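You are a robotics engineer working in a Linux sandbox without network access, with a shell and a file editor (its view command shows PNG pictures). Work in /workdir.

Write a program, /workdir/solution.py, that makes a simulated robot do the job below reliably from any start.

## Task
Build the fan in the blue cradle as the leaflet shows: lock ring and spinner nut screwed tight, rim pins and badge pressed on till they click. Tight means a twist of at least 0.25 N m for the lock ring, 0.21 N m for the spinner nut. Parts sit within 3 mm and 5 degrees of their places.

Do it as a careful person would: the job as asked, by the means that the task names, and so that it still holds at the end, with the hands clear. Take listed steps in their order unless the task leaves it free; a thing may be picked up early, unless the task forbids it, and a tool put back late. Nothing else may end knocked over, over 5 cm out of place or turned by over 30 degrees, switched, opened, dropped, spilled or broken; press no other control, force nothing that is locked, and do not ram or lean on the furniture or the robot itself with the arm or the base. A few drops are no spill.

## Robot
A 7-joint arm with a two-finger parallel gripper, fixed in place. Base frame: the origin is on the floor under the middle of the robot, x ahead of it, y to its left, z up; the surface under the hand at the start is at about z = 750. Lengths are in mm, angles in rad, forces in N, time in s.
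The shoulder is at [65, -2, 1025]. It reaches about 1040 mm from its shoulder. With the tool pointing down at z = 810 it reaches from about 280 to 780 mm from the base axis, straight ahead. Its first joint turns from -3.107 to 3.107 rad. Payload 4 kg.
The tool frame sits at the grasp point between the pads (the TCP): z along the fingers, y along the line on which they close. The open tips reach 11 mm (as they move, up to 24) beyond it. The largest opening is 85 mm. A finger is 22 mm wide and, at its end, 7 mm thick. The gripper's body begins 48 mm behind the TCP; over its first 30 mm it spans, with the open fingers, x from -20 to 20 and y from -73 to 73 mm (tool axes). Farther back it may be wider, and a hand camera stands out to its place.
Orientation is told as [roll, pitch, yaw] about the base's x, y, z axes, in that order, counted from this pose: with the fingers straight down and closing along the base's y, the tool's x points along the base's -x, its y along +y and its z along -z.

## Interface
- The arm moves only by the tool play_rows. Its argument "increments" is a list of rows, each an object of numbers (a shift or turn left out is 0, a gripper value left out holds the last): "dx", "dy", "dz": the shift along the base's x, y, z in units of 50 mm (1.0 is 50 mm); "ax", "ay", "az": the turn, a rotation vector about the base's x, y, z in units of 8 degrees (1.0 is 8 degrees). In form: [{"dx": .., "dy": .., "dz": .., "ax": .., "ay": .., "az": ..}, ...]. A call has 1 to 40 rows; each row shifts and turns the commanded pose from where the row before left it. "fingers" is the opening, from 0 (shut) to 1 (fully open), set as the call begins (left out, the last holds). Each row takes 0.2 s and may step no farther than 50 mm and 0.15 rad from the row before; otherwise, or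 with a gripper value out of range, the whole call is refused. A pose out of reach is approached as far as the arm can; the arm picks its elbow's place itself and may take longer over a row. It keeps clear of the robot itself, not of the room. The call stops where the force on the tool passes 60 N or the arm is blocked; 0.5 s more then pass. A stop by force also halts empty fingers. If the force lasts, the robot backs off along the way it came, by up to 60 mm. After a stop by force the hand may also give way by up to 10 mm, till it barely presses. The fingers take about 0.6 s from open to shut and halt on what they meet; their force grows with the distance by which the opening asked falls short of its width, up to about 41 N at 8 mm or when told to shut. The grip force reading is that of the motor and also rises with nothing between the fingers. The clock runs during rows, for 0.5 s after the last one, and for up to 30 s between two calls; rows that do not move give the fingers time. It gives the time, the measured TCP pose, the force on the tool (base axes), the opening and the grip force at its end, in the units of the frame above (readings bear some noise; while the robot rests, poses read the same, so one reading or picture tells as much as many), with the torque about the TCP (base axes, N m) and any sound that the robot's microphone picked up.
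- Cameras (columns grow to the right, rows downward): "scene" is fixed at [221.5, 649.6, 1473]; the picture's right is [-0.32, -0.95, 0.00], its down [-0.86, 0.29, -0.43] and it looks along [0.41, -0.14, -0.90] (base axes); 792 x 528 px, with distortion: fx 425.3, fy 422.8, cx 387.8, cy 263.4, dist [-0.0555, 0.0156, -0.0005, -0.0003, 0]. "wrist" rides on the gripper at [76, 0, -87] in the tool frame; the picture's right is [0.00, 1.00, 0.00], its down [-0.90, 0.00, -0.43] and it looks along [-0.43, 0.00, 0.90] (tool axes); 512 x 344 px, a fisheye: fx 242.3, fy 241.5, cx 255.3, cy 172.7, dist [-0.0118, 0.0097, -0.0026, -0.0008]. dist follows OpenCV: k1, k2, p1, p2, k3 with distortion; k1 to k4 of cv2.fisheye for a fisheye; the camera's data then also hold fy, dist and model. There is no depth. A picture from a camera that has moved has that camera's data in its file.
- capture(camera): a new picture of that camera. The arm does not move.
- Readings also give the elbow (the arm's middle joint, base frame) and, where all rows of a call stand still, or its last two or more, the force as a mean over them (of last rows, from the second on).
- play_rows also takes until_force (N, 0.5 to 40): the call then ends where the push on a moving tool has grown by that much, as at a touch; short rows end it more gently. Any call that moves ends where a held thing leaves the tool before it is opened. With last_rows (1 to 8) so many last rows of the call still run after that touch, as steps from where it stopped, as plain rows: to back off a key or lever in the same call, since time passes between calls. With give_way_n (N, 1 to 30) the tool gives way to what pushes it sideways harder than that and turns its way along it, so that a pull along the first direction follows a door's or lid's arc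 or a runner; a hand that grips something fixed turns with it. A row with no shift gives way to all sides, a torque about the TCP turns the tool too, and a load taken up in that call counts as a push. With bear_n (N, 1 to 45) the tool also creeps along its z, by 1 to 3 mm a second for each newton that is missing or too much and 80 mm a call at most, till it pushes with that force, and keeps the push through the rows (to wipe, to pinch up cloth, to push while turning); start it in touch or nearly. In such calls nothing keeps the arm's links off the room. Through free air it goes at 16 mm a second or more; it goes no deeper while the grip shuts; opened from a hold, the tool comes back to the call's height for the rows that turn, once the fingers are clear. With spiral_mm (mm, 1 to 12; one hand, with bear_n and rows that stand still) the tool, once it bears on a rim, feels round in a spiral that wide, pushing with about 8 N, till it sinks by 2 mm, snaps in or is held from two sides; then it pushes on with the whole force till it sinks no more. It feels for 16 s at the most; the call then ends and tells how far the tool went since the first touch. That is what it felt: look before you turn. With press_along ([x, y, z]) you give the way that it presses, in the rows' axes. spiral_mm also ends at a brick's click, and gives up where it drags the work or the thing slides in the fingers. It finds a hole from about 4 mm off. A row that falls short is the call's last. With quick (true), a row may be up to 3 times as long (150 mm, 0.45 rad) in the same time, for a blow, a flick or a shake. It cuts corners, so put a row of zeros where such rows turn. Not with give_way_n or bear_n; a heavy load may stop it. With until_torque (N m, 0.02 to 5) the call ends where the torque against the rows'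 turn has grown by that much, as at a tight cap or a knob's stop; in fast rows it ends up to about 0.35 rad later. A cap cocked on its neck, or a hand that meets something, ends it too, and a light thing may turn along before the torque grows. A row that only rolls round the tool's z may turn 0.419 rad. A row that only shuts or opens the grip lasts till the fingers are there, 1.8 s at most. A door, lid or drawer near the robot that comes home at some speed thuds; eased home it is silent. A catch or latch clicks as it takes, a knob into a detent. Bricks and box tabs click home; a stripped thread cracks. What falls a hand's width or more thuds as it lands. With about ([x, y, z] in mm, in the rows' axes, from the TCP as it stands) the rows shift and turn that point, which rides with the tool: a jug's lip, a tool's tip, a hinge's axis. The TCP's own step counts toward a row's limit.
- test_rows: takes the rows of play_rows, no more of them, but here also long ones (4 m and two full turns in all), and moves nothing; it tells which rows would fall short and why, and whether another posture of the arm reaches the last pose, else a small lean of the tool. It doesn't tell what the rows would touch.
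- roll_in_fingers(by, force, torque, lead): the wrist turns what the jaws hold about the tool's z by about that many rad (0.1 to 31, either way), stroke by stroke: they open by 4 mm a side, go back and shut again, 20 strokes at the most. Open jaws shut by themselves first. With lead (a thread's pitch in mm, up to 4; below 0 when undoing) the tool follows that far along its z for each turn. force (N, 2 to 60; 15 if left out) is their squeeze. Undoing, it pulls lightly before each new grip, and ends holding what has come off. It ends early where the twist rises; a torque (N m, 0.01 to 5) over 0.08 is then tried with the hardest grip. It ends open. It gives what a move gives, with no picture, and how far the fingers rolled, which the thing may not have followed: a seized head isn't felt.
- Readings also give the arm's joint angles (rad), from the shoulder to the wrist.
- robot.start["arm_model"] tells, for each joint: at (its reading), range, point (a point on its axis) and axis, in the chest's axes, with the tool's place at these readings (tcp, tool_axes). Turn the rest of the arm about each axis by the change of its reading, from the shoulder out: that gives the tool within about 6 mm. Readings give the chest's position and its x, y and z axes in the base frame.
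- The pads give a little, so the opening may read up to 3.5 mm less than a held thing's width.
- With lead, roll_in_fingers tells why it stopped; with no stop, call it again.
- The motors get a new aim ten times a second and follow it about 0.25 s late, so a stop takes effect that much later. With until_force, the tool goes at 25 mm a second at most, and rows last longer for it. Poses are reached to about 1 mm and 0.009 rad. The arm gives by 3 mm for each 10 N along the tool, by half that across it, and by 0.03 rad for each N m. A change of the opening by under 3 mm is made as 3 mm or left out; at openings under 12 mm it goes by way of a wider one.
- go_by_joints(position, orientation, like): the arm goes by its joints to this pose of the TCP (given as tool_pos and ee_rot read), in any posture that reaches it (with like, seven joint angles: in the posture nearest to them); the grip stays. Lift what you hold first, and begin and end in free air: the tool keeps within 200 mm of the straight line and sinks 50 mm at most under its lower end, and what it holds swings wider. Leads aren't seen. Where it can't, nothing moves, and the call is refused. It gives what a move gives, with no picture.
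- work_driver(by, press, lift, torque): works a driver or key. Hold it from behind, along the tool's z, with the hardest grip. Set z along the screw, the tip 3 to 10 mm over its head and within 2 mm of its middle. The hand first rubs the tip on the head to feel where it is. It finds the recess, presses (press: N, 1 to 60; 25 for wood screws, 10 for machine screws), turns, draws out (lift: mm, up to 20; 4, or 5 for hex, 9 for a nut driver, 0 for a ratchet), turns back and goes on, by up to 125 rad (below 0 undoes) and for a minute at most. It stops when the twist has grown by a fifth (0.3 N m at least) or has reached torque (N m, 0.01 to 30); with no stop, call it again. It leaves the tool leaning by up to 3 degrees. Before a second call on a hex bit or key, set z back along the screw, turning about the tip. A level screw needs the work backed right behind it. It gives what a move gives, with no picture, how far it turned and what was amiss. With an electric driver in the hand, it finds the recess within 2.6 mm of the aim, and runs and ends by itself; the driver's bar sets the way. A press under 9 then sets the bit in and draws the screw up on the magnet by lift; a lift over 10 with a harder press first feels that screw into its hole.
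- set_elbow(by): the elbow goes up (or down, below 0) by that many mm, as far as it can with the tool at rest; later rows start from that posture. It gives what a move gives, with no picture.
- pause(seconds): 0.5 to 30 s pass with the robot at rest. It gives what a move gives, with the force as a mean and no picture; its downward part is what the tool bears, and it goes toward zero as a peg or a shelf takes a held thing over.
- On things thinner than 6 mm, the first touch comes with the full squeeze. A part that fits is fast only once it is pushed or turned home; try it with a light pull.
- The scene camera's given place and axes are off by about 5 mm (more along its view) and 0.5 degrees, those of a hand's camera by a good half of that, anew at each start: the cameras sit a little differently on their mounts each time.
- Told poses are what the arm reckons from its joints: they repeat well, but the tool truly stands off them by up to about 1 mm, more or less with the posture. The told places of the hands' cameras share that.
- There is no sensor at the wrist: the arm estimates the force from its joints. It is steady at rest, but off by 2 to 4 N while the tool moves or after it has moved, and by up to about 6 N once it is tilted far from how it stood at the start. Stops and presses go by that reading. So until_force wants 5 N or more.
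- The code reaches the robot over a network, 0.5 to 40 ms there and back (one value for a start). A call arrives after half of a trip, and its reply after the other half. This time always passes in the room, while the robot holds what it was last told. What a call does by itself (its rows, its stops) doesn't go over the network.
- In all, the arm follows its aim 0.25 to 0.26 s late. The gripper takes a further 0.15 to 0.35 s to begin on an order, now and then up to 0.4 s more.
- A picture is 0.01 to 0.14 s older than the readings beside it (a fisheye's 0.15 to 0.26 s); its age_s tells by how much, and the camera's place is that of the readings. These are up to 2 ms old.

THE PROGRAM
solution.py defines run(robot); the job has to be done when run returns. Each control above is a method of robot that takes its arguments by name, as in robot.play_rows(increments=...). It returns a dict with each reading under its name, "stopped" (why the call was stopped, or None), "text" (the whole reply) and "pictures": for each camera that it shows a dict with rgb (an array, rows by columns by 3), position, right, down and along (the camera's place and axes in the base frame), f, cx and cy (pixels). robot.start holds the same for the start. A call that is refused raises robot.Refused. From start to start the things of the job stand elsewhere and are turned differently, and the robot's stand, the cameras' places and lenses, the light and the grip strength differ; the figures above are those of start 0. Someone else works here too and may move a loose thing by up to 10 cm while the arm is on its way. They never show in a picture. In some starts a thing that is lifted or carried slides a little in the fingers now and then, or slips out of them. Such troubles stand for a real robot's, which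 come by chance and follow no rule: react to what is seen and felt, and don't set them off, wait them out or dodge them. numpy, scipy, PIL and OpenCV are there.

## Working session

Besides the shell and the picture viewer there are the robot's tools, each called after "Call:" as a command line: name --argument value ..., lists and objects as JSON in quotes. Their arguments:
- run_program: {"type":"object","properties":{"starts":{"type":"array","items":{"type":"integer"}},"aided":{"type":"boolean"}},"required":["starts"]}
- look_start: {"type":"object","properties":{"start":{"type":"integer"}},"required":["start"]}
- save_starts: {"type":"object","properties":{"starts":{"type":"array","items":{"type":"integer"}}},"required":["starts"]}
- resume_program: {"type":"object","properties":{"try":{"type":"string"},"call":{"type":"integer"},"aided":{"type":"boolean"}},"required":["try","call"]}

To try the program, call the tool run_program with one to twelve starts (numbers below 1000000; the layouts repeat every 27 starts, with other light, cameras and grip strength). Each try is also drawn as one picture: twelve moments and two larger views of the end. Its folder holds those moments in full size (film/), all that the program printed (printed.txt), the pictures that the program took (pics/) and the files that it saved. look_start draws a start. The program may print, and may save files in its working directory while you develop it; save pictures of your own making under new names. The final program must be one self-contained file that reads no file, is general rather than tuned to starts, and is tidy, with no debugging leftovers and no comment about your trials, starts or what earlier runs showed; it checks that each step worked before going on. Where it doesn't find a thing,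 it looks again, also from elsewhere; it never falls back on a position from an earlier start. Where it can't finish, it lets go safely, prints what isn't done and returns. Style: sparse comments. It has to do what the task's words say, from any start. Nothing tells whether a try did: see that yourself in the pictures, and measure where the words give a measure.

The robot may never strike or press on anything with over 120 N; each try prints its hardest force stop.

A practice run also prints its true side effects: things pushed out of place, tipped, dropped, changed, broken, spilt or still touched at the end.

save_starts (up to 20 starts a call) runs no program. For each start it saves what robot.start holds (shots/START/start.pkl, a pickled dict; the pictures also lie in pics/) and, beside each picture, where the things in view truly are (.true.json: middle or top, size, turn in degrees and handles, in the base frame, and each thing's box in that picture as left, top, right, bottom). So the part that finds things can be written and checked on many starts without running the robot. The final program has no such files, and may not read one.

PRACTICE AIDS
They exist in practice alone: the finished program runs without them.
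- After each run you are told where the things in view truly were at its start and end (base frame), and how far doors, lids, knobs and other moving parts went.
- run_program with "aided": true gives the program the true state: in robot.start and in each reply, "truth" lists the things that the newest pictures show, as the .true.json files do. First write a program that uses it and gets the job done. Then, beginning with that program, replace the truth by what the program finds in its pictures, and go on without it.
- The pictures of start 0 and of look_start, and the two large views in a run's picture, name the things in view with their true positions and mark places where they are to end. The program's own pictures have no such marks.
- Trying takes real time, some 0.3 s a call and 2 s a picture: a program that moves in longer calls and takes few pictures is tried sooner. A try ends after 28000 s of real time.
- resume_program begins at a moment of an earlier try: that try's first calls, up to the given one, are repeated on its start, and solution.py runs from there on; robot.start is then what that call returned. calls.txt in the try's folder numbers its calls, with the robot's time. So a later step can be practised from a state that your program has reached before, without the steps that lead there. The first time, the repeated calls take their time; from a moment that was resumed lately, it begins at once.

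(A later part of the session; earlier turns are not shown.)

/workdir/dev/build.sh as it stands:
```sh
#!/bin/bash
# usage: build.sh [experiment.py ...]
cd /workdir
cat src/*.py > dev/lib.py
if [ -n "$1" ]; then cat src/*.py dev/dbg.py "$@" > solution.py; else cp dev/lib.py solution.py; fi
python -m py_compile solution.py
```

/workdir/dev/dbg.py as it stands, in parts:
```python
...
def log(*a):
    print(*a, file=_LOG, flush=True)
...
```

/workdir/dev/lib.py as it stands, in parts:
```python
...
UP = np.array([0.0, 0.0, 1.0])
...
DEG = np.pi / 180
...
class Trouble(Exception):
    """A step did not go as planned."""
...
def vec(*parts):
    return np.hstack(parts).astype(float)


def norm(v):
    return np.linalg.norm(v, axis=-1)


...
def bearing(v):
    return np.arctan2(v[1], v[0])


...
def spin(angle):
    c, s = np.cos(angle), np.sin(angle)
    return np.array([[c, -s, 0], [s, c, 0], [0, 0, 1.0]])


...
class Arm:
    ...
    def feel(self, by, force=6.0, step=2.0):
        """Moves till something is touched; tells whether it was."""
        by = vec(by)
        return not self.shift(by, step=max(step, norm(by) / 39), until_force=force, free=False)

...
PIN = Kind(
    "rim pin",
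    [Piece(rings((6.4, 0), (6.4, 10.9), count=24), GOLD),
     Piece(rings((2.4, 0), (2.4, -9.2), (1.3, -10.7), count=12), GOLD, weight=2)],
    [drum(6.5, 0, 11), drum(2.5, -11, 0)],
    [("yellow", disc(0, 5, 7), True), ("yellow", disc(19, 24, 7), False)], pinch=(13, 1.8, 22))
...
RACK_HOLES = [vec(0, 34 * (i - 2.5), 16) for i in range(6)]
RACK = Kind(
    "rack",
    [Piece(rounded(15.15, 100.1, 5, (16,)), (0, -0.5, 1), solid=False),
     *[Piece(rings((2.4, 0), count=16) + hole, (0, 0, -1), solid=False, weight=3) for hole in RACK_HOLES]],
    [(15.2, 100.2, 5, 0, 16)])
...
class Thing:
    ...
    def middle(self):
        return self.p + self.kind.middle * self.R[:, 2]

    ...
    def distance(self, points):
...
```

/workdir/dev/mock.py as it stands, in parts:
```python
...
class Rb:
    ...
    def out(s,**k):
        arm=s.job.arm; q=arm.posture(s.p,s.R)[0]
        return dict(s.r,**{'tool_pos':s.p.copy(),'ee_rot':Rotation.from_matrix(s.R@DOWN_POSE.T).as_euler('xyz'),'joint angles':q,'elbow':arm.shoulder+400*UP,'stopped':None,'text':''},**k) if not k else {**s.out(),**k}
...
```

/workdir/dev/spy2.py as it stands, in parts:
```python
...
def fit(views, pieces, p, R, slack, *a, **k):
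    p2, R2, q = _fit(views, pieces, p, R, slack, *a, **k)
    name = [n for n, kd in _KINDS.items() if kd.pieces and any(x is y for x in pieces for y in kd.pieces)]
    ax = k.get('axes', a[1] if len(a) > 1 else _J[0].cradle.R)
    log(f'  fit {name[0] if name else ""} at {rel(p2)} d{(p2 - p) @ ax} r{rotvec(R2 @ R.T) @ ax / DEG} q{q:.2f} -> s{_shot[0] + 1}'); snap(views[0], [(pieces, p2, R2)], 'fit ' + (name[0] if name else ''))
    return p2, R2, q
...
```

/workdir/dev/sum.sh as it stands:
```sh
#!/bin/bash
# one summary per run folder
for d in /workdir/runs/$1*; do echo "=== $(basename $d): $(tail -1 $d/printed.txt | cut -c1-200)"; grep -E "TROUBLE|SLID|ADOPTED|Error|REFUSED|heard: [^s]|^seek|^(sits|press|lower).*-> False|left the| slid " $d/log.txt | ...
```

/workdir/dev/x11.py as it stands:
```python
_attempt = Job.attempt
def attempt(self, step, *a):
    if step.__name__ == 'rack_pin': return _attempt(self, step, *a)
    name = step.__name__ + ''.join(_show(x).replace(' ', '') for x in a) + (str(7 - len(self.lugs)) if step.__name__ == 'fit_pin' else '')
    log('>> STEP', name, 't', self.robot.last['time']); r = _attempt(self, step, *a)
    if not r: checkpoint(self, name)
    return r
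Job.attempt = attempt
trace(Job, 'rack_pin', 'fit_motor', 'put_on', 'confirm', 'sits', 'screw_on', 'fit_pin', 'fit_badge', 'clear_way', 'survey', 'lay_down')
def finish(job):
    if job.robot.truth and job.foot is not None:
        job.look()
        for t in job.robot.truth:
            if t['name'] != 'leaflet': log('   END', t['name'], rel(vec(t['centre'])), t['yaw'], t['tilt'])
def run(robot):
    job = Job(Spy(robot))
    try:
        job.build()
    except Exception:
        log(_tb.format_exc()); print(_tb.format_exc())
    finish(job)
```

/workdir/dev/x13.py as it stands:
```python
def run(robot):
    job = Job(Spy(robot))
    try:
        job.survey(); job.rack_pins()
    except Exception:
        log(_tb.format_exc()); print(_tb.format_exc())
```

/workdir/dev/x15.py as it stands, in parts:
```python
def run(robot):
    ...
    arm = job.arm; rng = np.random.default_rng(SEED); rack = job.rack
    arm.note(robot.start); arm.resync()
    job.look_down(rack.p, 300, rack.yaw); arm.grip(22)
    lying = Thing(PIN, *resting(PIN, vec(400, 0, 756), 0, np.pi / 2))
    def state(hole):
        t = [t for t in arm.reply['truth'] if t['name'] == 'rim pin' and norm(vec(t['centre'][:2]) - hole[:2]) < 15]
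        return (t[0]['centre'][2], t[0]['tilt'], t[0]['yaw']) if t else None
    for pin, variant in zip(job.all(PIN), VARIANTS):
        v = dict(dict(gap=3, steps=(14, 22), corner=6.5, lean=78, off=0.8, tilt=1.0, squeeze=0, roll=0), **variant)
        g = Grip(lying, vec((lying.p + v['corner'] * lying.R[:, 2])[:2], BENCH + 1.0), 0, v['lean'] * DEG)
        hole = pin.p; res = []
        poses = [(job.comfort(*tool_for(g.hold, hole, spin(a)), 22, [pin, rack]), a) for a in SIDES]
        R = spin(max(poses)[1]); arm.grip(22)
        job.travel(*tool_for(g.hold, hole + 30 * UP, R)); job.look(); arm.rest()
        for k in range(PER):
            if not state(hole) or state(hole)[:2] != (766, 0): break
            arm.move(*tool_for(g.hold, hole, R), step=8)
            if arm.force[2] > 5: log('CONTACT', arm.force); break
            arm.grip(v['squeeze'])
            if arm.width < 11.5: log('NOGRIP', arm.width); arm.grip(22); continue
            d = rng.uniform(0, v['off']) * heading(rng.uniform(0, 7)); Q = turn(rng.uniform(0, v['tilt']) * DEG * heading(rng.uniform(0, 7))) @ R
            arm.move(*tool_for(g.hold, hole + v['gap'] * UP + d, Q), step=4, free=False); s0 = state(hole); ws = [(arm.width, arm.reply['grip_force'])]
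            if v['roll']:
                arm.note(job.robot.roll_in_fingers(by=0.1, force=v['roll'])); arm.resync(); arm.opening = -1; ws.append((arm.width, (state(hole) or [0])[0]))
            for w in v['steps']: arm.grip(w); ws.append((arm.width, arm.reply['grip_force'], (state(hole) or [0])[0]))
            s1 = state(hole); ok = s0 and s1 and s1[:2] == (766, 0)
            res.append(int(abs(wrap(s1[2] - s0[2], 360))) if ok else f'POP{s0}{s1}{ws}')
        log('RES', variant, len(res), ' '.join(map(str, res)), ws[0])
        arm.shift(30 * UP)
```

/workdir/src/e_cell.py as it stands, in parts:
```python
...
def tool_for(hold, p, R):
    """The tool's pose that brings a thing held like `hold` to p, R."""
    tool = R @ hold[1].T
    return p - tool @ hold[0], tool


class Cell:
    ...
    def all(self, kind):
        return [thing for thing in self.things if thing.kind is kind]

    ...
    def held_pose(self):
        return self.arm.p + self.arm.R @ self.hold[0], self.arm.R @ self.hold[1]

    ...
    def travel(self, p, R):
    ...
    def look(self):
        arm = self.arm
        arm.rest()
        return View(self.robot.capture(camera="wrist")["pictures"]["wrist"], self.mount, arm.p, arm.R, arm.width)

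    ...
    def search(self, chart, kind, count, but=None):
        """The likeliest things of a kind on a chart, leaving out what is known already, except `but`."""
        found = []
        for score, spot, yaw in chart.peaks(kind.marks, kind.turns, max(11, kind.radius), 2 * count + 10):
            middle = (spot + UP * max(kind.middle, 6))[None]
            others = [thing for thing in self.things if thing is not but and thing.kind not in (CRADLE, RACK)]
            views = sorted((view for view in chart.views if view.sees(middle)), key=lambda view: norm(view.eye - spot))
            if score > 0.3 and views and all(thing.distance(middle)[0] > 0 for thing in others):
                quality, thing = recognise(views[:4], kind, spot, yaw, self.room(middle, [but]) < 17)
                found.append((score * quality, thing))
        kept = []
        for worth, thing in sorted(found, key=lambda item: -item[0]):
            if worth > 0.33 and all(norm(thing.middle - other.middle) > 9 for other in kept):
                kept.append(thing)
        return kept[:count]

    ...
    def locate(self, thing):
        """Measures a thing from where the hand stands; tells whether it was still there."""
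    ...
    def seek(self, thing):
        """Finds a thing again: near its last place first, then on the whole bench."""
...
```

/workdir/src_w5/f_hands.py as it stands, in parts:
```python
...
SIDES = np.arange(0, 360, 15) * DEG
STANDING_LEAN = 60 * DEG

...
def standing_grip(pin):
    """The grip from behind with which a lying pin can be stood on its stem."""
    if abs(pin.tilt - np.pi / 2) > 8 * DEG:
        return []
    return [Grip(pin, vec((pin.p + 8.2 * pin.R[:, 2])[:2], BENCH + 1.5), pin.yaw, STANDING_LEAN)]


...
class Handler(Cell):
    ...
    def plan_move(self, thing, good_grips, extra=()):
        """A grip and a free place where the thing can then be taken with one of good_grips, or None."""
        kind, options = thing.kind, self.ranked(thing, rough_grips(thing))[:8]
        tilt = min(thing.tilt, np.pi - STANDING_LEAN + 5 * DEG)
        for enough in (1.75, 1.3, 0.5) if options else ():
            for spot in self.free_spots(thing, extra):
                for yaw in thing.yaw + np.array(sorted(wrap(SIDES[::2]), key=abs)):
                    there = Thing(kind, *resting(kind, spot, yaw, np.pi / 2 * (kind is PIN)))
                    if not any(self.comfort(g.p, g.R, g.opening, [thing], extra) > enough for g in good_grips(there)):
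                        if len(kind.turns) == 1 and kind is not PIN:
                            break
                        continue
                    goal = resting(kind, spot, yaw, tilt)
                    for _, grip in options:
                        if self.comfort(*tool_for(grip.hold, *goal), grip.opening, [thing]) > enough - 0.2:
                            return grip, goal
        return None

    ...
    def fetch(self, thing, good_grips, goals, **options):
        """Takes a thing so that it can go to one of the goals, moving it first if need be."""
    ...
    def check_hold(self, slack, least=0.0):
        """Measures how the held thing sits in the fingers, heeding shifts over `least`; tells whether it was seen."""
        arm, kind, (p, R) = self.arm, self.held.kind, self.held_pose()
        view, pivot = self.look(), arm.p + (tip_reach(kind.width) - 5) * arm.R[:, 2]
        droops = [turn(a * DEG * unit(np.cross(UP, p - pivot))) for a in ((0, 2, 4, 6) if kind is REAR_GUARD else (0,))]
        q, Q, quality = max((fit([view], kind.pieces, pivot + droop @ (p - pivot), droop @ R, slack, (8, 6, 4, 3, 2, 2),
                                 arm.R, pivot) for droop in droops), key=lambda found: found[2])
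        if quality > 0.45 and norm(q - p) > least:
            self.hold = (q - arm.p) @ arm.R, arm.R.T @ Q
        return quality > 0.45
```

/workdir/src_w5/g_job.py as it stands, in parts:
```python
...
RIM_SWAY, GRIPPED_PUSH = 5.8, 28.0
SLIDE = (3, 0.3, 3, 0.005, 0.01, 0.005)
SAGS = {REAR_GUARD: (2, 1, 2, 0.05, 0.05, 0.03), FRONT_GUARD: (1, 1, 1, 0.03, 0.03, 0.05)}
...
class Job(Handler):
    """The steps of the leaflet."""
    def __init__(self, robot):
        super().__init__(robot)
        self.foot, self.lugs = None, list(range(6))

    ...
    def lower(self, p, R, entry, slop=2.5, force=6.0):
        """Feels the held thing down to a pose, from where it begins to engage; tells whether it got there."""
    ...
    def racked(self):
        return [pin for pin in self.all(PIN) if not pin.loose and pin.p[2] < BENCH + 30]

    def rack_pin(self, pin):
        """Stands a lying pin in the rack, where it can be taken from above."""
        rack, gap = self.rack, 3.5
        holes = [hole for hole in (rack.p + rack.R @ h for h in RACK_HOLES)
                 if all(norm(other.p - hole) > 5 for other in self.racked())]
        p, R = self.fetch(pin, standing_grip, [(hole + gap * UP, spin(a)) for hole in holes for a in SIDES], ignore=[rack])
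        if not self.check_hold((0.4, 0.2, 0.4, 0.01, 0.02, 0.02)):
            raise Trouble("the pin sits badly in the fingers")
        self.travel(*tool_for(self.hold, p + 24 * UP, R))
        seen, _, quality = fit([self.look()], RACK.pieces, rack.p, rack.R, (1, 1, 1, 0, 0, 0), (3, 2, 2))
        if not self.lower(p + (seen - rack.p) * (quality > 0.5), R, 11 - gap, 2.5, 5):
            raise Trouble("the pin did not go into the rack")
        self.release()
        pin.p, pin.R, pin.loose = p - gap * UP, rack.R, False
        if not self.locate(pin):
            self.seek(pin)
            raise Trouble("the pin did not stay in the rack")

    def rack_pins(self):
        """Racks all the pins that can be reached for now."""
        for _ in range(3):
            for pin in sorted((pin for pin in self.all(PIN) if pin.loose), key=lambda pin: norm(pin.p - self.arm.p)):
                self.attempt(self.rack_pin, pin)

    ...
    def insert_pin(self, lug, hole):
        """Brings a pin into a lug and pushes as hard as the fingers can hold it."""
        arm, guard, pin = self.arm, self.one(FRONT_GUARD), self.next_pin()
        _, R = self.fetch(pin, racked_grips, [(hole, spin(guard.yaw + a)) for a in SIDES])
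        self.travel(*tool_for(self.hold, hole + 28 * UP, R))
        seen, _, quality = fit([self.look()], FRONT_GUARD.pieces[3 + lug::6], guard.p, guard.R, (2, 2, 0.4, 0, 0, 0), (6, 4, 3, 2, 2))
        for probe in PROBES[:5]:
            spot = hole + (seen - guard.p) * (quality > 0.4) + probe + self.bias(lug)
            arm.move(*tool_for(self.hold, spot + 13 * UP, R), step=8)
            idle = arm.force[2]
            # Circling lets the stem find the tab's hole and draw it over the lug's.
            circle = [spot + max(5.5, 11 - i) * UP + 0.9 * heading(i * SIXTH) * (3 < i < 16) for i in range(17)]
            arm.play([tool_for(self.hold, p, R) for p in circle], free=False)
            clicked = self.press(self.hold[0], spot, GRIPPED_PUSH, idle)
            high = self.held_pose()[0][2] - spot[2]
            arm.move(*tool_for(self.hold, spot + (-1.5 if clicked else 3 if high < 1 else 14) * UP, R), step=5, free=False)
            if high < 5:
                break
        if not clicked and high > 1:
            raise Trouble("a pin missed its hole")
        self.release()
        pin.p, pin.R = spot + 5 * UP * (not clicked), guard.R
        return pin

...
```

```bash
cd /workdir; d=$(ls -d runs/*_start30 | tail -1); echo $d; grep -E "^(RES|CONT|NOGR)" $d/log.txt | cut -c1-400 | head -30
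```

```text
runs/047_start30
RES {'gap': 0.4} 30 2 1 1 1 1 0 0 0 0 0 1 1 0 0 0 0 0 0 0 0 0 0 0 0 0 0 0 0 0 0 (12.3, 37.6)
NOGRIP 0.0
RES {'off': 0, 'tilt': 0} 9 1 1 0 1 1 5 4 1 POP(770.0, 1, -45.0)(772.0, 90, 118.0)[(12.3, 38.4), (14.4, 0.0, 772.0), (22.4, 0.1, 772.0)] (12.3, 38.4)
RES {'squeeze': 10} 3 0 4 POPNoneNone[(11.2, 0.0), (14.0, 0.1, 0), (22.4, 0.0, 0)] (11.2, 0.0)
RES {'gap': 6, 'corner': 4, 'lean': 90, 'tilt': 0} 1 POP(772.0, 0, 75.0)(772.0, 88, -55.0)[(12.3, 38.3), (14.8, 0.6, 778.0), (21.6, 0.1, 772.0)] (12.3, 38.3)
RES {'gap': 9.6, 'off': 0.4, 'corner': 4, 'lean': 85} 6 15 6 8 0 1 POP(775.0, 0, 45.0)None[(12.3, 37.4), (14.4, 0.0, 0), (22.4, 0.0, 0)] (12.3, 37.4)
RES {'roll': 2, 'steps': (22,)} 5 4 6 8 4 POP(769.0, 1, -48.0)(772.0, 90, 38.0)[(12.7, 38.1), (19.6, 772.0), (22.4, 0.0, 772.0)] (12.7, 38.1)
```

```bash
cd /workdir && python - <<'E'
s=open('dev/x15.py').read()
s=s.replace("squeeze=0, roll=0)","squeeze=0, roll=0, touch=0)")
s=s.replace("step=4, free=False); s0 =","step=4, free=False)\n            if v['touch']: arm.feel(-6 * UP, v['touch'], 1.2)\n            s0 =")
s=s.replace("ws = [(arm.width, arm.reply['grip_force'])]","ws = [(arm.width, arm.reply['grip_force'], float(arm.force[2]))]")
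s=s.replace("if arm.force[2] > 5:","if arm.force[2] > 7:")
open('dev/x15.py','w').write(s)
E
cat > /tmp/cfg.py <<'E'
SEED, PER = 3, 40
VARIANTS = [dict(gap=2, touch=5), dict(gap=1.2), dict(gap=0.4), dict(gap=2, touch=5), dict(gap=1.2), dict(gap=-0.3)]
E
dev/build.sh dev/spy2.py /tmp/cfg.py dev/x15.py
```

```text
(no output)
```

Call:
resume_program --try "038_start30" --call 277 --aided true

```text
start 30: the program ran to its end; ended at 1780 s after 1314 calls; force stops 0; side effects: none; picture: runs/048_start30/film.png
truly, at the start (base frame, mm): fan motor middle [608.0, 35.0, 813.0], turned 24.0 degrees; dished rear guard middle [384.0, 496.0, 772.0], turned -86.0 degrees; shaft collar middle [534.0, -56.0, 755.0], turned 74.0 degrees; small impeller middle [662.0, 418.0, 761.0], turned -165.0 degrees; small front guard middle [380.0, -103.0, 782.0], turned -95.0 degrees; lock ring middle [457.0, -338.0, 757.0], turned -27.0 degrees; spinner nut middle [656.0, -236.0, 761.0], turned -29.0 degrees; centre badge middle [569.0, 598.0, 755.0], turned -90.0 degrees; rim pin middle [346.0, 169.0, 756.0], turned 23.0 degrees; rim pin middle [488.0, 81.0, 756.0], turned 102.0 degrees; rim pin middle [379.0, 306.0, 756.0], turned -139.0 degrees; rim pin middle [439.0, 339.0, 756.0], turned 156.0 degrees; rim pin middle [625.0, 133.0, 756.0], turned -105.0 degrees; rim pin middle [536.0, 50.0, 756.0], turned 109.0 degrees; leaflet middle [789.0, 76.0, 883.0], turned -85.0 degrees
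truly, at the end (base frame, mm): fan motor middle [470.0, 191.0, 823.0], turned -90.0 degrees; dished rear guard middle [384.0, 496.0, 772.0], turned -86.0 degrees; shaft collar middle [534.0, -56.0, 755.0], turned 74.0 degrees; small impeller middle [662.0, 418.0, 761.0], turned -165.0 degrees; small front guard middle [380.0, -103.0, 782.0], turned -95.0 degrees; lock ring middle [457.0, -338.0, 757.0], turned -27.0 degrees; spinner nut middle [656.0, -236.0, 761.0], turned -29.0 degrees; centre badge middle [569.0, 598.0, 755.0], turned -90.0 degrees; rim pin middle [300.0, 140.0, 766.0], turned -15.0 degrees; rim pin middle [299.0, 241.0, 766.0], turned 45.0 degrees; rim pin middle [300.0, 173.0, 766.0], turned 45.0 degrees; rim pin middle [301.0, 207.0, 766.0], turned 75.0 degrees; rim pin middle [300.0, 105.0, 766.0], turned -15.0 degrees; rim pin middle [300.0, 276.0, 766.0], turned 75.0 degrees
```

```bash
cd /workdir; d=$(ls -d runs/*_start30 | tail -1); echo $d; grep -E "^(RES|CONT|NOGR)" $d/log.txt | cut -c1-400 | head -30; grep -h -B1 "^lower(\[-1[67]" runs/038*/log.txt | grep "#" | sed -E "s/.* p\[[^,]*,[^,]*, ([0-9.]+)\] f\[[^,]*,[^,]*, ([-0-9.]+)\].* g[0-9.]+ (st)?.*/\1:\2\3/" | tr '\n' ' '
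```

```text
runs/048_start30
RES {'gap': 2, 'touch': 5} 40 0 0 1 0 0 0 0 1 0 0 0 0 0 0 0 0 0 0 0 0 0 0 1 0 1 0 0 0 0 0 0 0 0 0 0 0 0 0 0 0 (12.3, 37.5, 1.9)
RES {'gap': 1.2} 40 0 0 1 0 0 0 0 1 0 1 1 0 0 0 0 0 1 0 0 0 0 0 0 0 0 0 0 0 0 0 0 0 0 0 0 0 0 1 0 0 (12.3, 37.9, 1.1)
RES {'gap': 0.4} 40 0 0 0 0 0 0 0 0 0 0 0 0 0 0 0 0 0 0 1 1 0 1 0 0 0 0 0 0 0 0 0 0 0 0 0 0 0 0 0 0 (12.3, 38.0, 2.0)
RES {'gap': 2, 'touch': 5} 40 0 0 0 0 0 0 0 0 0 0 0 0 0 0 0 0 0 0 0 0 0 1 0 0 0 0 0 0 0 0 0 0 0 0 0 1 0 0 0 0 (12.7, 37.9, 1.2)
RES {'gap': 1.2} 40 0 1 1 0 0 0 0 0 0 0 0 0 0 0 0 0 0 0 0 0 0 0 0 0 0 1 0 0 0 0 0 1 0 0 0 0 0 0 0 0 (12.3, 37.7, 1.6)
RES {'gap': -0.3} 40 0 0 1 0 1 0 0 0 0 0 0 0 0 0 0 1 0 0 1 0 0 0 0 0 1 1 0 0 0 0 0 1 0 1 0 0 0 0 0 1 (12.3, 38.1, -0.2)
793.0:-0.1 792.6:-0.8 792.6:-0.3 792.6:-1.1 793.3:0.3 792.5:1.6 792.4:0.9 792.3:2.5 792.3:3.5 792.5:2.0 792.3:0.3 792.6:1.3st 792.5:-0.8 792.1:2.7 791.8:1.0 792.3:1.9 792.4:2.1st 792.2:2.3 792.2:1.8st 792.7:3.8 792.6:4.6 792.2:4.3 792.8:5.0 792.7:1.4 792.9:3.8st 792.6:0.1 792.7:0.8st 792.3:3.8 792.6:2.1 792.7:1.9 792.5:4.8 792.3:1.9st 792.3:3.8 792.6:1.7 792.6:-0.4 792.6:1.3 792.6:4.2 792.7:1.3 792.6:1.8 793.1:4.4 793.0:1.8st 792.8:5.0 792.8:4.5 792.9:3.2 793.0:3.1 793.1:2.0 
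```

```bash
cd /workdir && python - <<'E'
def sub(f,a,b):
    s=open(f).read(); assert s.count(a)==1,(f,a,s.count(a)); open(f,'w').write(s.replace(a,b))
F,G,E_='src/f_hands.py','src/g_job.py','src/e_cell.py'
sub(F,"STANDING_LEAN = 60 * DEG","STANDING_LEAN = 64 * DEG")
sub(F,"pin.p + 8.2 * pin.R[:, 2]","pin.p + 8.6 * pin.R[:, 2]")
sub(F,"tilt = min(thing.tilt, np.pi - STANDING_LEAN + 5 * DEG)","tilt = min(thing.tilt, 125 * DEG)")
sub(F,'''        q, Q, quality = max((fit([view], kind.pieces, pivot + droop @ (p - pivot), droop @ R, slack, (8, 6, 4, 3, 2, 2),
                                 arm.R, pivot) for droop in droops), key=lambda found: found[2])''',
'''        q, Q, quality = max((fit([view], kind.pieces, pivot + droop @ (p - pivot), droop @ R, slack, (8, 6, 4, 3, 2, 2),
                                 spin(bearing(arm.R[:, 0])), pivot) for droop in droops), key=lambda found: found[2])''')
sub(G,"SLIDE = (3, 0.3, 3, 0.005, 0.01, 0.005)","SLIDE = (0.3, 0.3, 3, 0.005, 0.005, 0.005)")
sub(G,"None, list(range(6))","None, [0, 2, 4, 1, 3, 5]")
s=open(G).read()
a=s.index("    def rack_pin(self, pin):"); b=s.index("    def rack_pins(self):")
s=s[:a]+'''    def stand_pin(self, p, R):
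        """Puts the held pin into a hole of the rack, right down, since a pin that is let fall may jump out."""
        pin, rack = self.held, self.rack
        self.travel(*tool_for(self.hold, p + 27 * UP, R))
        seen, _, quality = fit([self.look()], RACK.pieces, rack.p, rack.R, (1, 1, 1, 0, 0, 0), (3, 2, 2))
        if not self.lower(p + (seen - rack.p) * (quality > 0.3), R, 11, 3, 5):
            raise Trouble("the pin did not go into the rack")
        self.release()
        pin.p, pin.R, pin.loose = p, rack.R, False
        if not self.locate(pin):
            self.seek(pin)
            raise Trouble("the pin did not stay in the rack")

    def rack_pin(self, pin):
        """Stands a lying pin in the rack, where it can be taken from above."""
        holes = [hole for hole in (self.rack.p + self.rack.R @ h for h in RACK_HOLES)
                 if all(norm(other.p - hole) > 5 for other in self.racked())]
        goals = [(hole, spin(a)) for hole in holes for a in SIDES]
        p, R = self.fetch(pin, standing_grip, goals, ignore=[self.rack])
        if not self.check_hold((0.4, 0.2, 0.4, 0.02, 0.02, 0.02)):
            raise Trouble("the pin sits badly in the fingers")
        self.stand_pin(p, R)

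'''+s[b:]
open(G,'w').write(s)
sub(G,'''        if not clicked and high > 1:
            raise Trouble("a pin missed its hole")''','''        if not clicked and high > 1:
            self.stand_pin(pin.p, pin.R)
            raise Trouble("a pin missed its hole")''')
sub(E_,"            if worth > 0.33 and all(norm(thing.middle - other.middle) > 9 for other in kept):",
"            racked = self.rack.distance(thing.middle[None])[0] < 0\n            if worth > 0.33 and not racked and all(norm(thing.middle - other.middle) > 9 for other in kept):")
E
cat >> dev/spy2.py <<'E'
_release = Job.release
def release(self, *a):
    if self.held.kind is PIN and self.robot.truth:
        p = self.held_pose()[0]; ts = [t for t in self.robot.truth if t['name'] == 'rim pin' and norm(vec(t['centre']) - p) < 6 and t['tilt'] < 20]
        if ts and p[2] < 790: log('   GAP', ts[0]['centre'][2] - 766, round(p[2] - 766, 1), round(self.arm.force[2], 1))
    return _release(self, *a)
Job.release = release
E
dev/build.sh dev/spy2.py dev/x11.py dev/x13.py; (OMP_NUM_THREADS=1 python dev/mock.py 0 1 2 3 4 5 6 7 8 9 10 11 12 13 > /tmp/m1.txt 2>&1 &) ; OMP_NUM_THREADS=1 python dev/mock.py 14 15 16 17 18 19 20 21 22 23 24 25 26 > /tmp/m2.txt 2>&1; sleep 20; cat /tmp/m1.txt /tmp/m2.txt | paste - - | cut -c1-230
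```

```text
0 The fan is built.	      m:pin*6 | m:collar m:nut | m:ring m:impeller | 17 s
1 The fan is built.	      m:pin*6 | m:collar m:ring | m:impeller m:nut | m:badge 18 s
2 The fan is built.	      m:pin*6 | m:collar | m:impeller | m:badge 17 s
3 The fan is built.	      m:pin*6 |*2 m:impeller | m:badge 15 s
4 Stopped: the shaft collar was not found. Not done: shaft collar, impeller, spinner nut, front guard, rim pin 1, rim pin 2, rim pin 3, rim pin 4, rim pin 5, rim pin 6, badge.	     ['shaft collar'] m:pin*2 X:pin[-150.   -8.] m:pin
5 The fan is built.	      m:pin*6 | m:ring m:nut | m:impeller | m:badge 17 s
6 Stopped: no pin is at hand. Not done: rim pin 6, badge.	      m:pin X:pin[-40.  63.] m:pin*3 X:pin[-40.  63.]*2 | X:pin[-40.  63.]*3 m:collar X:pin[-40.  63.] | m:impeller | X:pin[-40.  63.]*3 !fit_pin:no pin is at hand X:pin[-4
7 Traceback (most recent call last):	  File "/workdir/dev/mock.py", line 66, in <module>
    job=Mock(s); t0=time.time(); print(s,end=' '); job.build()	                                                   ~~~~~~~~~^^
  File "/workdir/dev/lib.py", line 1467, in build	    trouble = self.attempt(*steps[0][1:])
  File "/workdir/dev/mock.py", line 62, in attempt	    return super().attempt(f,*a)
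           ~~~~~~~~~~~~~~~^^^^^^	  File "/workdir/dev/lib.py", line 1452, in attempt
    step(*details)	    ~~~~^^^^^^^^^^
  File "/workdir/dev/mock.py", line 59, in f	    try: return step(*a)
                ~~~~^^^^	  File "/workdir/dev/mock.py", line 32, in survey
    s=job.n; C,a=lay[s]; a=45*round(a/45)*DEG; C=vec(C,BENCH)	                 ~~~^^^
KeyError: 7	14 Stopped: no pin is at hand. Not done: rim pin 6, badge.
      X:pin[187.  38.] m:pin*3 X:pin[187.  38.]*2 | X:pin[187.  38.]*3 m:collar m:ring X:pin[187.  38.] | m:nut | X:pin[187.  38.]*3 !fit_pin:no pin is at hand X:pin[187.  38.]*3 !fit_pin:no pin is at hand X:pin[187.  38.]*3 !fit_
      m:pin*6 | m:collar m:nut m:badge | m:ring | 17 s	16 The fan is built.
      m:pin*6 |*2 m:collar m:nut | m:badge 15 s	17 The fan is built.
      m:pin*6 | m:impeller m:nut |*2 m:badge 15 s	18 The fan is built.
      m:pin*6 | m:nut | m:ring m:collar | 18 s	19 The fan is built.
      m:pin*6 | m:collar | m:impeller | m:badge 17 s	20 The fan is built.
      m:pin*6 | m:collar | m:ring m:impeller | m:badge 18 s	21 The fan is built.
      m:pin*6 | m:impeller m:ring m:nut | m:collar | m:badge 15 s	22 The fan is built.
      m:pin*6 | m:ring m:nut | m:impeller | m:badge 15 s	23 The fan is built.
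      m:pin*5 | m:collar m:ring m:badge | m:impeller | 16 s	24 The fan is built.
      m:pin*6 | m:collar m:ring | m:impeller | 15 s	25 The fan is built.
      m:pin*6 | m:nut | m:ring m:impeller | 16 s	26 Stopped: no pin is at hand. Not done: rim pin 6, badge.
      m:pin X:pin[ -7. -59.] m:pin*4 X:pin[ -7. -59.]*2 | X:pin[ -7. -59.]*3 m:impeller m:ring X:pin[ -7. -59.] | m:collar | X:pin[ -7. -59.]*3 !fit_pin:no pin is at hand X:pin[ -7. -59.]*3 !fit_pin:no pin is at hand X:pin[ -7. -5
```

```bash
cd /workdir && dev/build.sh dev/spy2.py dev/x11.py dev/x13.py
```

```text
(no output)
```

Call:
run_program --starts '[14,26]' --aided true

```text
start 14: the program ran to its end; ended at 164 s after 98 calls; force stops 0; side effects: sf pin2 is still touched; picture: runs/049_start14/film.png
truly, at the start (base frame, mm): fan motor middle [617.0, -374.0, 813.0], turned -163.0 degrees; dished rear guard middle [363.0, 330.0, 772.0], turned -150.0 degrees; shaft collar middle [416.0, -146.0, 755.0], turned 25.0 degrees; small impeller middle [713.0, 228.0, 761.0], turned -70.0 degrees; small front guard middle [372.0, -339.0, 782.0], turned 164.0 degrees; lock ring middle [589.0, 14.0, 757.0], turned 85.0 degrees; spinner nut middle [688.0, -468.0, 761.0], turned 126.0 degrees; centre badge middle [577.0, 452.0, 755.0], turned -130.0 degrees; rim pin middle [559.0, 148.0, 756.0], turned 138.0 degrees; rim pin middle [420.0, 139.0, 756.0], turned -175.0 degrees; rim pin middle [491.0, -154.0, 756.0], turned 102.0 degrees; rim pin middle [408.0, 63.0, 756.0], turned -106.0 degrees; rim pin middle [656.0, 16.0, 756.0], turned 179.0 degrees; rim pin middle [593.0, 97.0, 756.0], turned 14.0 degrees; leaflet middle [790.0, -163.0, 883.0], turned -92.0 degrees
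truly, at the end (base frame, mm): fan motor middle [617.0, -374.0, 813.0], turned -163.0 degrees; dished rear guard middle [363.0, 330.0, 772.0], turned -150.0 degrees; shaft collar middle [416.0, -146.0, 755.0], turned 25.0 degrees; small impeller middle [713.0, 228.0, 761.0], turned -70.0 degrees; small front guard middle [372.0, -339.0, 782.0], turned 164.0 degrees; lock ring middle [589.0, 14.0, 757.0], turned 85.0 degrees; spinner nut middle [688.0, -468.0, 761.0], turned 126.0 degrees; centre badge middle [577.0, 452.0, 755.0], turned -130.0 degrees; rim pin middle [559.0, 148.0, 756.0], turned 138.0 degrees; rim pin middle [430.0, 141.0, 1061.0], turned -79.0 degrees; rim pin middle [300.0, -61.0, 766.0], turned -18.0 degrees; rim pin middle [408.0, 57.0, 756.0], turned -1.0 degrees; rim pin middle [656.0, 16.0, 756.0], turned 179.0 degrees; rim pin middle [593.0, 97.0, 756.0], turned 14.0 degrees
                                     like=arm.posture(p, R)[0].tolist()))
                                     ^^^^^^^^^^^^^^^^^^^^^^^^^^^^^^^^^^^
  File "solution.py", line 1494, in call
    try: r = f(**k)
             ~^^^^^
           ~~~~~~~~~~~~^^
Refused: it found no way there; nothing moved

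During handling of the above exception, another exception occurred:

Traceback (most recent call last):
  File "solution.py", line 1644, in run
    job.survey(); job.rack_pins()
                  ~~~~~~~~~~~~~^^
  File "solution.py", line 1297, in rack_pins
    self.attempt(self.rack_pin, pin)
    ~~~~~~~~~~~~^^^^^^^^^^^^^^^^^^^^
  File "solution.py", line 1622, in attempt
    if step.__name__ == 'rack_pin': return _attempt(self, step, *a)
                                           ~~~~~~~~^^^^^^^^^^^^^^^^
  File "solution.py", line 1454, in attempt
    self.recover()
    ~~~~~~~~~~~~^^
  File "solution.py", line 1569, in g
    try: r = f(self, *a, **k)
             ~^^^^^^^^^^^^^^^
  File "solution.py", line 1441, in recover
    self.lay_down()
    ~~~~~~~~~~~~~^^
  File "solution.py", line 1569, in g
    try: r = f(self, *a, **k)
             ~^^^^^^^^^^^^^^^
  File "solution.py", line 1131, in lay_down
    return self.put_down(*goal)
           ~~~~~~~~~~~~~^^^^^^^
  File "solution.py", line 1569, in g
    try: r = f(self, *a, **k)
             ~^^^^^^^^^^^^^^^
  File "solution.py", line 1119, in put_down
    self.travel(*tool_for(self.hold, p + 20 * UP, R))
    ~~~~~~~~~~~^^^^^^^^^^^^^^^^^^^^^^^^^^^^^^^^^^^^^^
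  File "solution.py", line 785, in travel
    self.unwind()
    ~~~~~~~~~~~^^
  File "solution.py", line 777, in unwind
    arm.note(self.robot.go_by_joints(position=p.tolist(), orientation=[0, 0, float(wrap(side + np.pi))],
             ~~~~~~~~~~~~~~~~~~~~~~~^^^^^^^^^^^^^^^^^^^^^^^^^^^^^^^^^^^^^^^^^^^^^^^^^^^^^^^^^^^^^^^^^^^^
  File "solution.py", line 1494, in call
    try: r = f(**k)
             ~^^^^^
Refused: it found no way there; nothing moved

start 26: the program ran to its end; ended at 452 s after 268 calls; force stops 0; side effects: none; picture: runs/049_start26/film.png
truly, at the start (base frame, mm): fan motor middle [544.0, -32.0, 813.0], turned -69.0 degrees; dished rear guard middle [340.0, 630.0, 772.0], turned -90.0 degrees; shaft collar middle [608.0, 9.0, 755.0], turned -17.0 degrees; small impeller middle [555.0, 532.0, 761.0], turned -87.0 degrees; small front guard middle [338.0, -26.0, 782.0], turned 91.0 degrees; lock ring middle [299.0, 198.0, 757.0], turned -92.0 degrees; spinner nut middle [515.0, 146.0, 761.0], turned -98.0 degrees; centre badge middle [547.0, 683.0, 755.0], turned -133.0 degrees; rim pin middle [417.0, 270.0, 760.0], turned -91.0 degrees; rim pin middle [519.0, 404.0, 756.0], turned -130.0 degrees; rim pin middle [284.0, 417.0, 756.0], turned 110.0 degrees; rim pin middle [404.0, 464.0, 756.0], turned -57.0 degrees; rim pin middle [235.0, 478.0, 756.0], turned 67.0 degrees; rim pin middle [404.0, 196.0, 756.0], turned -151.0 degrees; leaflet middle [762.0, 251.0, 883.0], turned -88.0 degrees
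truly, at the end (base frame, mm): fan motor middle [544.0, -32.0, 813.0], turned -69.0 degrees; dished rear guard middle [340.0, 630.0, 772.0], turned -90.0 degrees; shaft collar middle [608.0, 9.0, 755.0], turned -17.0 degrees; small impeller middle [555.0, 532.0, 761.0], turned -87.0 degrees; small front guard middle [338.0, -26.0, 782.0], turned 91.0 degrees; lock ring middle [299.0, 198.0, 757.0], turned -92.0 degrees; spinner nut middle [515.0, 146.0, 761.0], turned -98.0 degrees; centre badge middle [547.0, 683.0, 755.0], turned -133.0 degrees; rim pin middle [250.0, 323.0, 766.0], turned 44.0 degrees; rim pin middle [250.0, 254.0, 766.0], turned 50.0 degrees; rim pin middle [251.0, 391.0, 766.0], turned 45.0 degrees; rim pin middle [250.0, 425.0, 766.0], turned 74.0 degrees; rim pin middle [251.0, 288.0, 766.0], turned 75.0 degrees; rim pin middle [250.0, 357.0, 766.0], turned 102.0 degrees
```

```bash
cd /workdir; dev/sum.sh 049; for d in runs/049*; do grep -E "GAP|HOLD" $d/log.txt | sed -E 's/ +/ /g; s/rim pin truth-believed \(tool\)//' | paste - - ; grep -c "cannot be reached" $d/log.txt; grep "until_force': 7" $d/log.txt | grep -c stopped; done
```

```text
=== 049_start14: 
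rack_pin(rim pin@[-62.6 73.3 6.5]y-107t90) TROUBLE the rim pin was not gripped
seek(rim pin@[-63.4 73.1 6.4]y-107t90) -> None [0.6s]
 #95 go_by_joints REFUSED it found no way there; nothing moved
 #98 go_by_joints REFUSED it found no way there; nothing moved
=== 049_start26: 
 HOLD  [-0. 0.7 0. ] tilt 90 vs 91 	 GAP 1.0 0.6 2.4
0
0
 HOLD  [-0.4 0.2 -0.2] tilt 90 vs 90 	 GAP 1.0 0.7 1.5
 HOLD  [-0.9 -0.1 -0.1] tilt 90 vs 91 	 GAP 1.0 0.6 2.7
 HOLD  [-0.4 -0.2 -0.6] tilt 90 vs 90 	 GAP 1.0 0.8 1.4
 HOLD  [-0.8 -0.4 0. ] tilt 90 vs 89 	 GAP 1.0 1.0 3.2
 HOLD  [-0.5 -0.3 -0.5] tilt 90 vs 90 	 GAP 1.0 0.5 1.7
 HOLD  [-1. -0.4 0.3] tilt 90 vs 90 	 GAP 0.0 0.4 2.6
0
0
```

```bash
cd /workdir && ls && wc -l src/* && grep -n "unwind\|Refused" src/*.py | head -30 && tail -40 runs/049_start14/log.txt | cut -c1-220
```

```text
__pycache__
dev
pics
runs
shots
solution.py
src
src_w4
src_w5
start0
view
   68 src/a_geom.py
  144 src/b_arm.py
  275 src/c_view.py
  216 src/d_parts.py
  244 src/e_cell.py
  212 src/f_hands.py
  315 src/g_job.py
 1474 total
src/e_cell.py:67:    def unwind(self):
src/e_cell.py:82:                self.unwind()
src/g_job.py:294:        except (Trouble, self.robot.Refused) as trouble:
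                                           ~~~~~~~~^^^^^^^^^^^^^^^^
  File "solution.py", line 1454, in attempt
    self.recover()
    ~~~~~~~~~~~~^^
  File "solution.py", line 1569, in g
    try: r = f(self, *a, **k)
             ~^^^^^^^^^^^^^^^
  File "solution.py", line 1441, in recover
    self.lay_down()
    ~~~~~~~~~~~~~^^
  File "solution.py", line 1569, in g
    try: r = f(self, *a, **k)
             ~^^^^^^^^^^^^^^^
  File "solution.py", line 1131, in lay_down
    return self.put_down(*goal)
           ~~~~~~~~~~~~~^^^^^^^
  File "solution.py", line 1569, in g
    try: r = f(self, *a, **k)
             ~^^^^^^^^^^^^^^^
  File "solution.py", line 1119, in put_down
    self.travel(*tool_for(self.hold, p + 20 * UP, R))
    ~~~~~~~~~~~^^^^^^^^^^^^^^^^^^^^^^^^^^^^^^^^^^^^^^
  File "solution.py", line 785, in travel
    self.unwind()
    ~~~~~~~~~~~^^
  File "solution.py", line 777, in unwind
    arm.note(self.robot.go_by_joints(position=p.tolist(), orientation=[0, 0, float(wrap(side + np.pi))],
             ~~~~~~~~~~~~~~~~~~~~~~~^^^^^^^^^^^^^^^^^^^^^^^^^^^^^^^^^^^^^^^^^^^^^^^^^^^^^^^^^^^^^^^^^^^^
                                     like=arm.posture(p, R)[0].tolist()))
                                     ^^^^^^^^^^^^^^^^^^^^^^^^^^^^^^^^^^^
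  File "solution.py", line 1494, in call
    try: r = f(**k)
             ~^^^^^
           ~~~~~~~~~~~~^^
Refused: it found no way there; nothing moved
```

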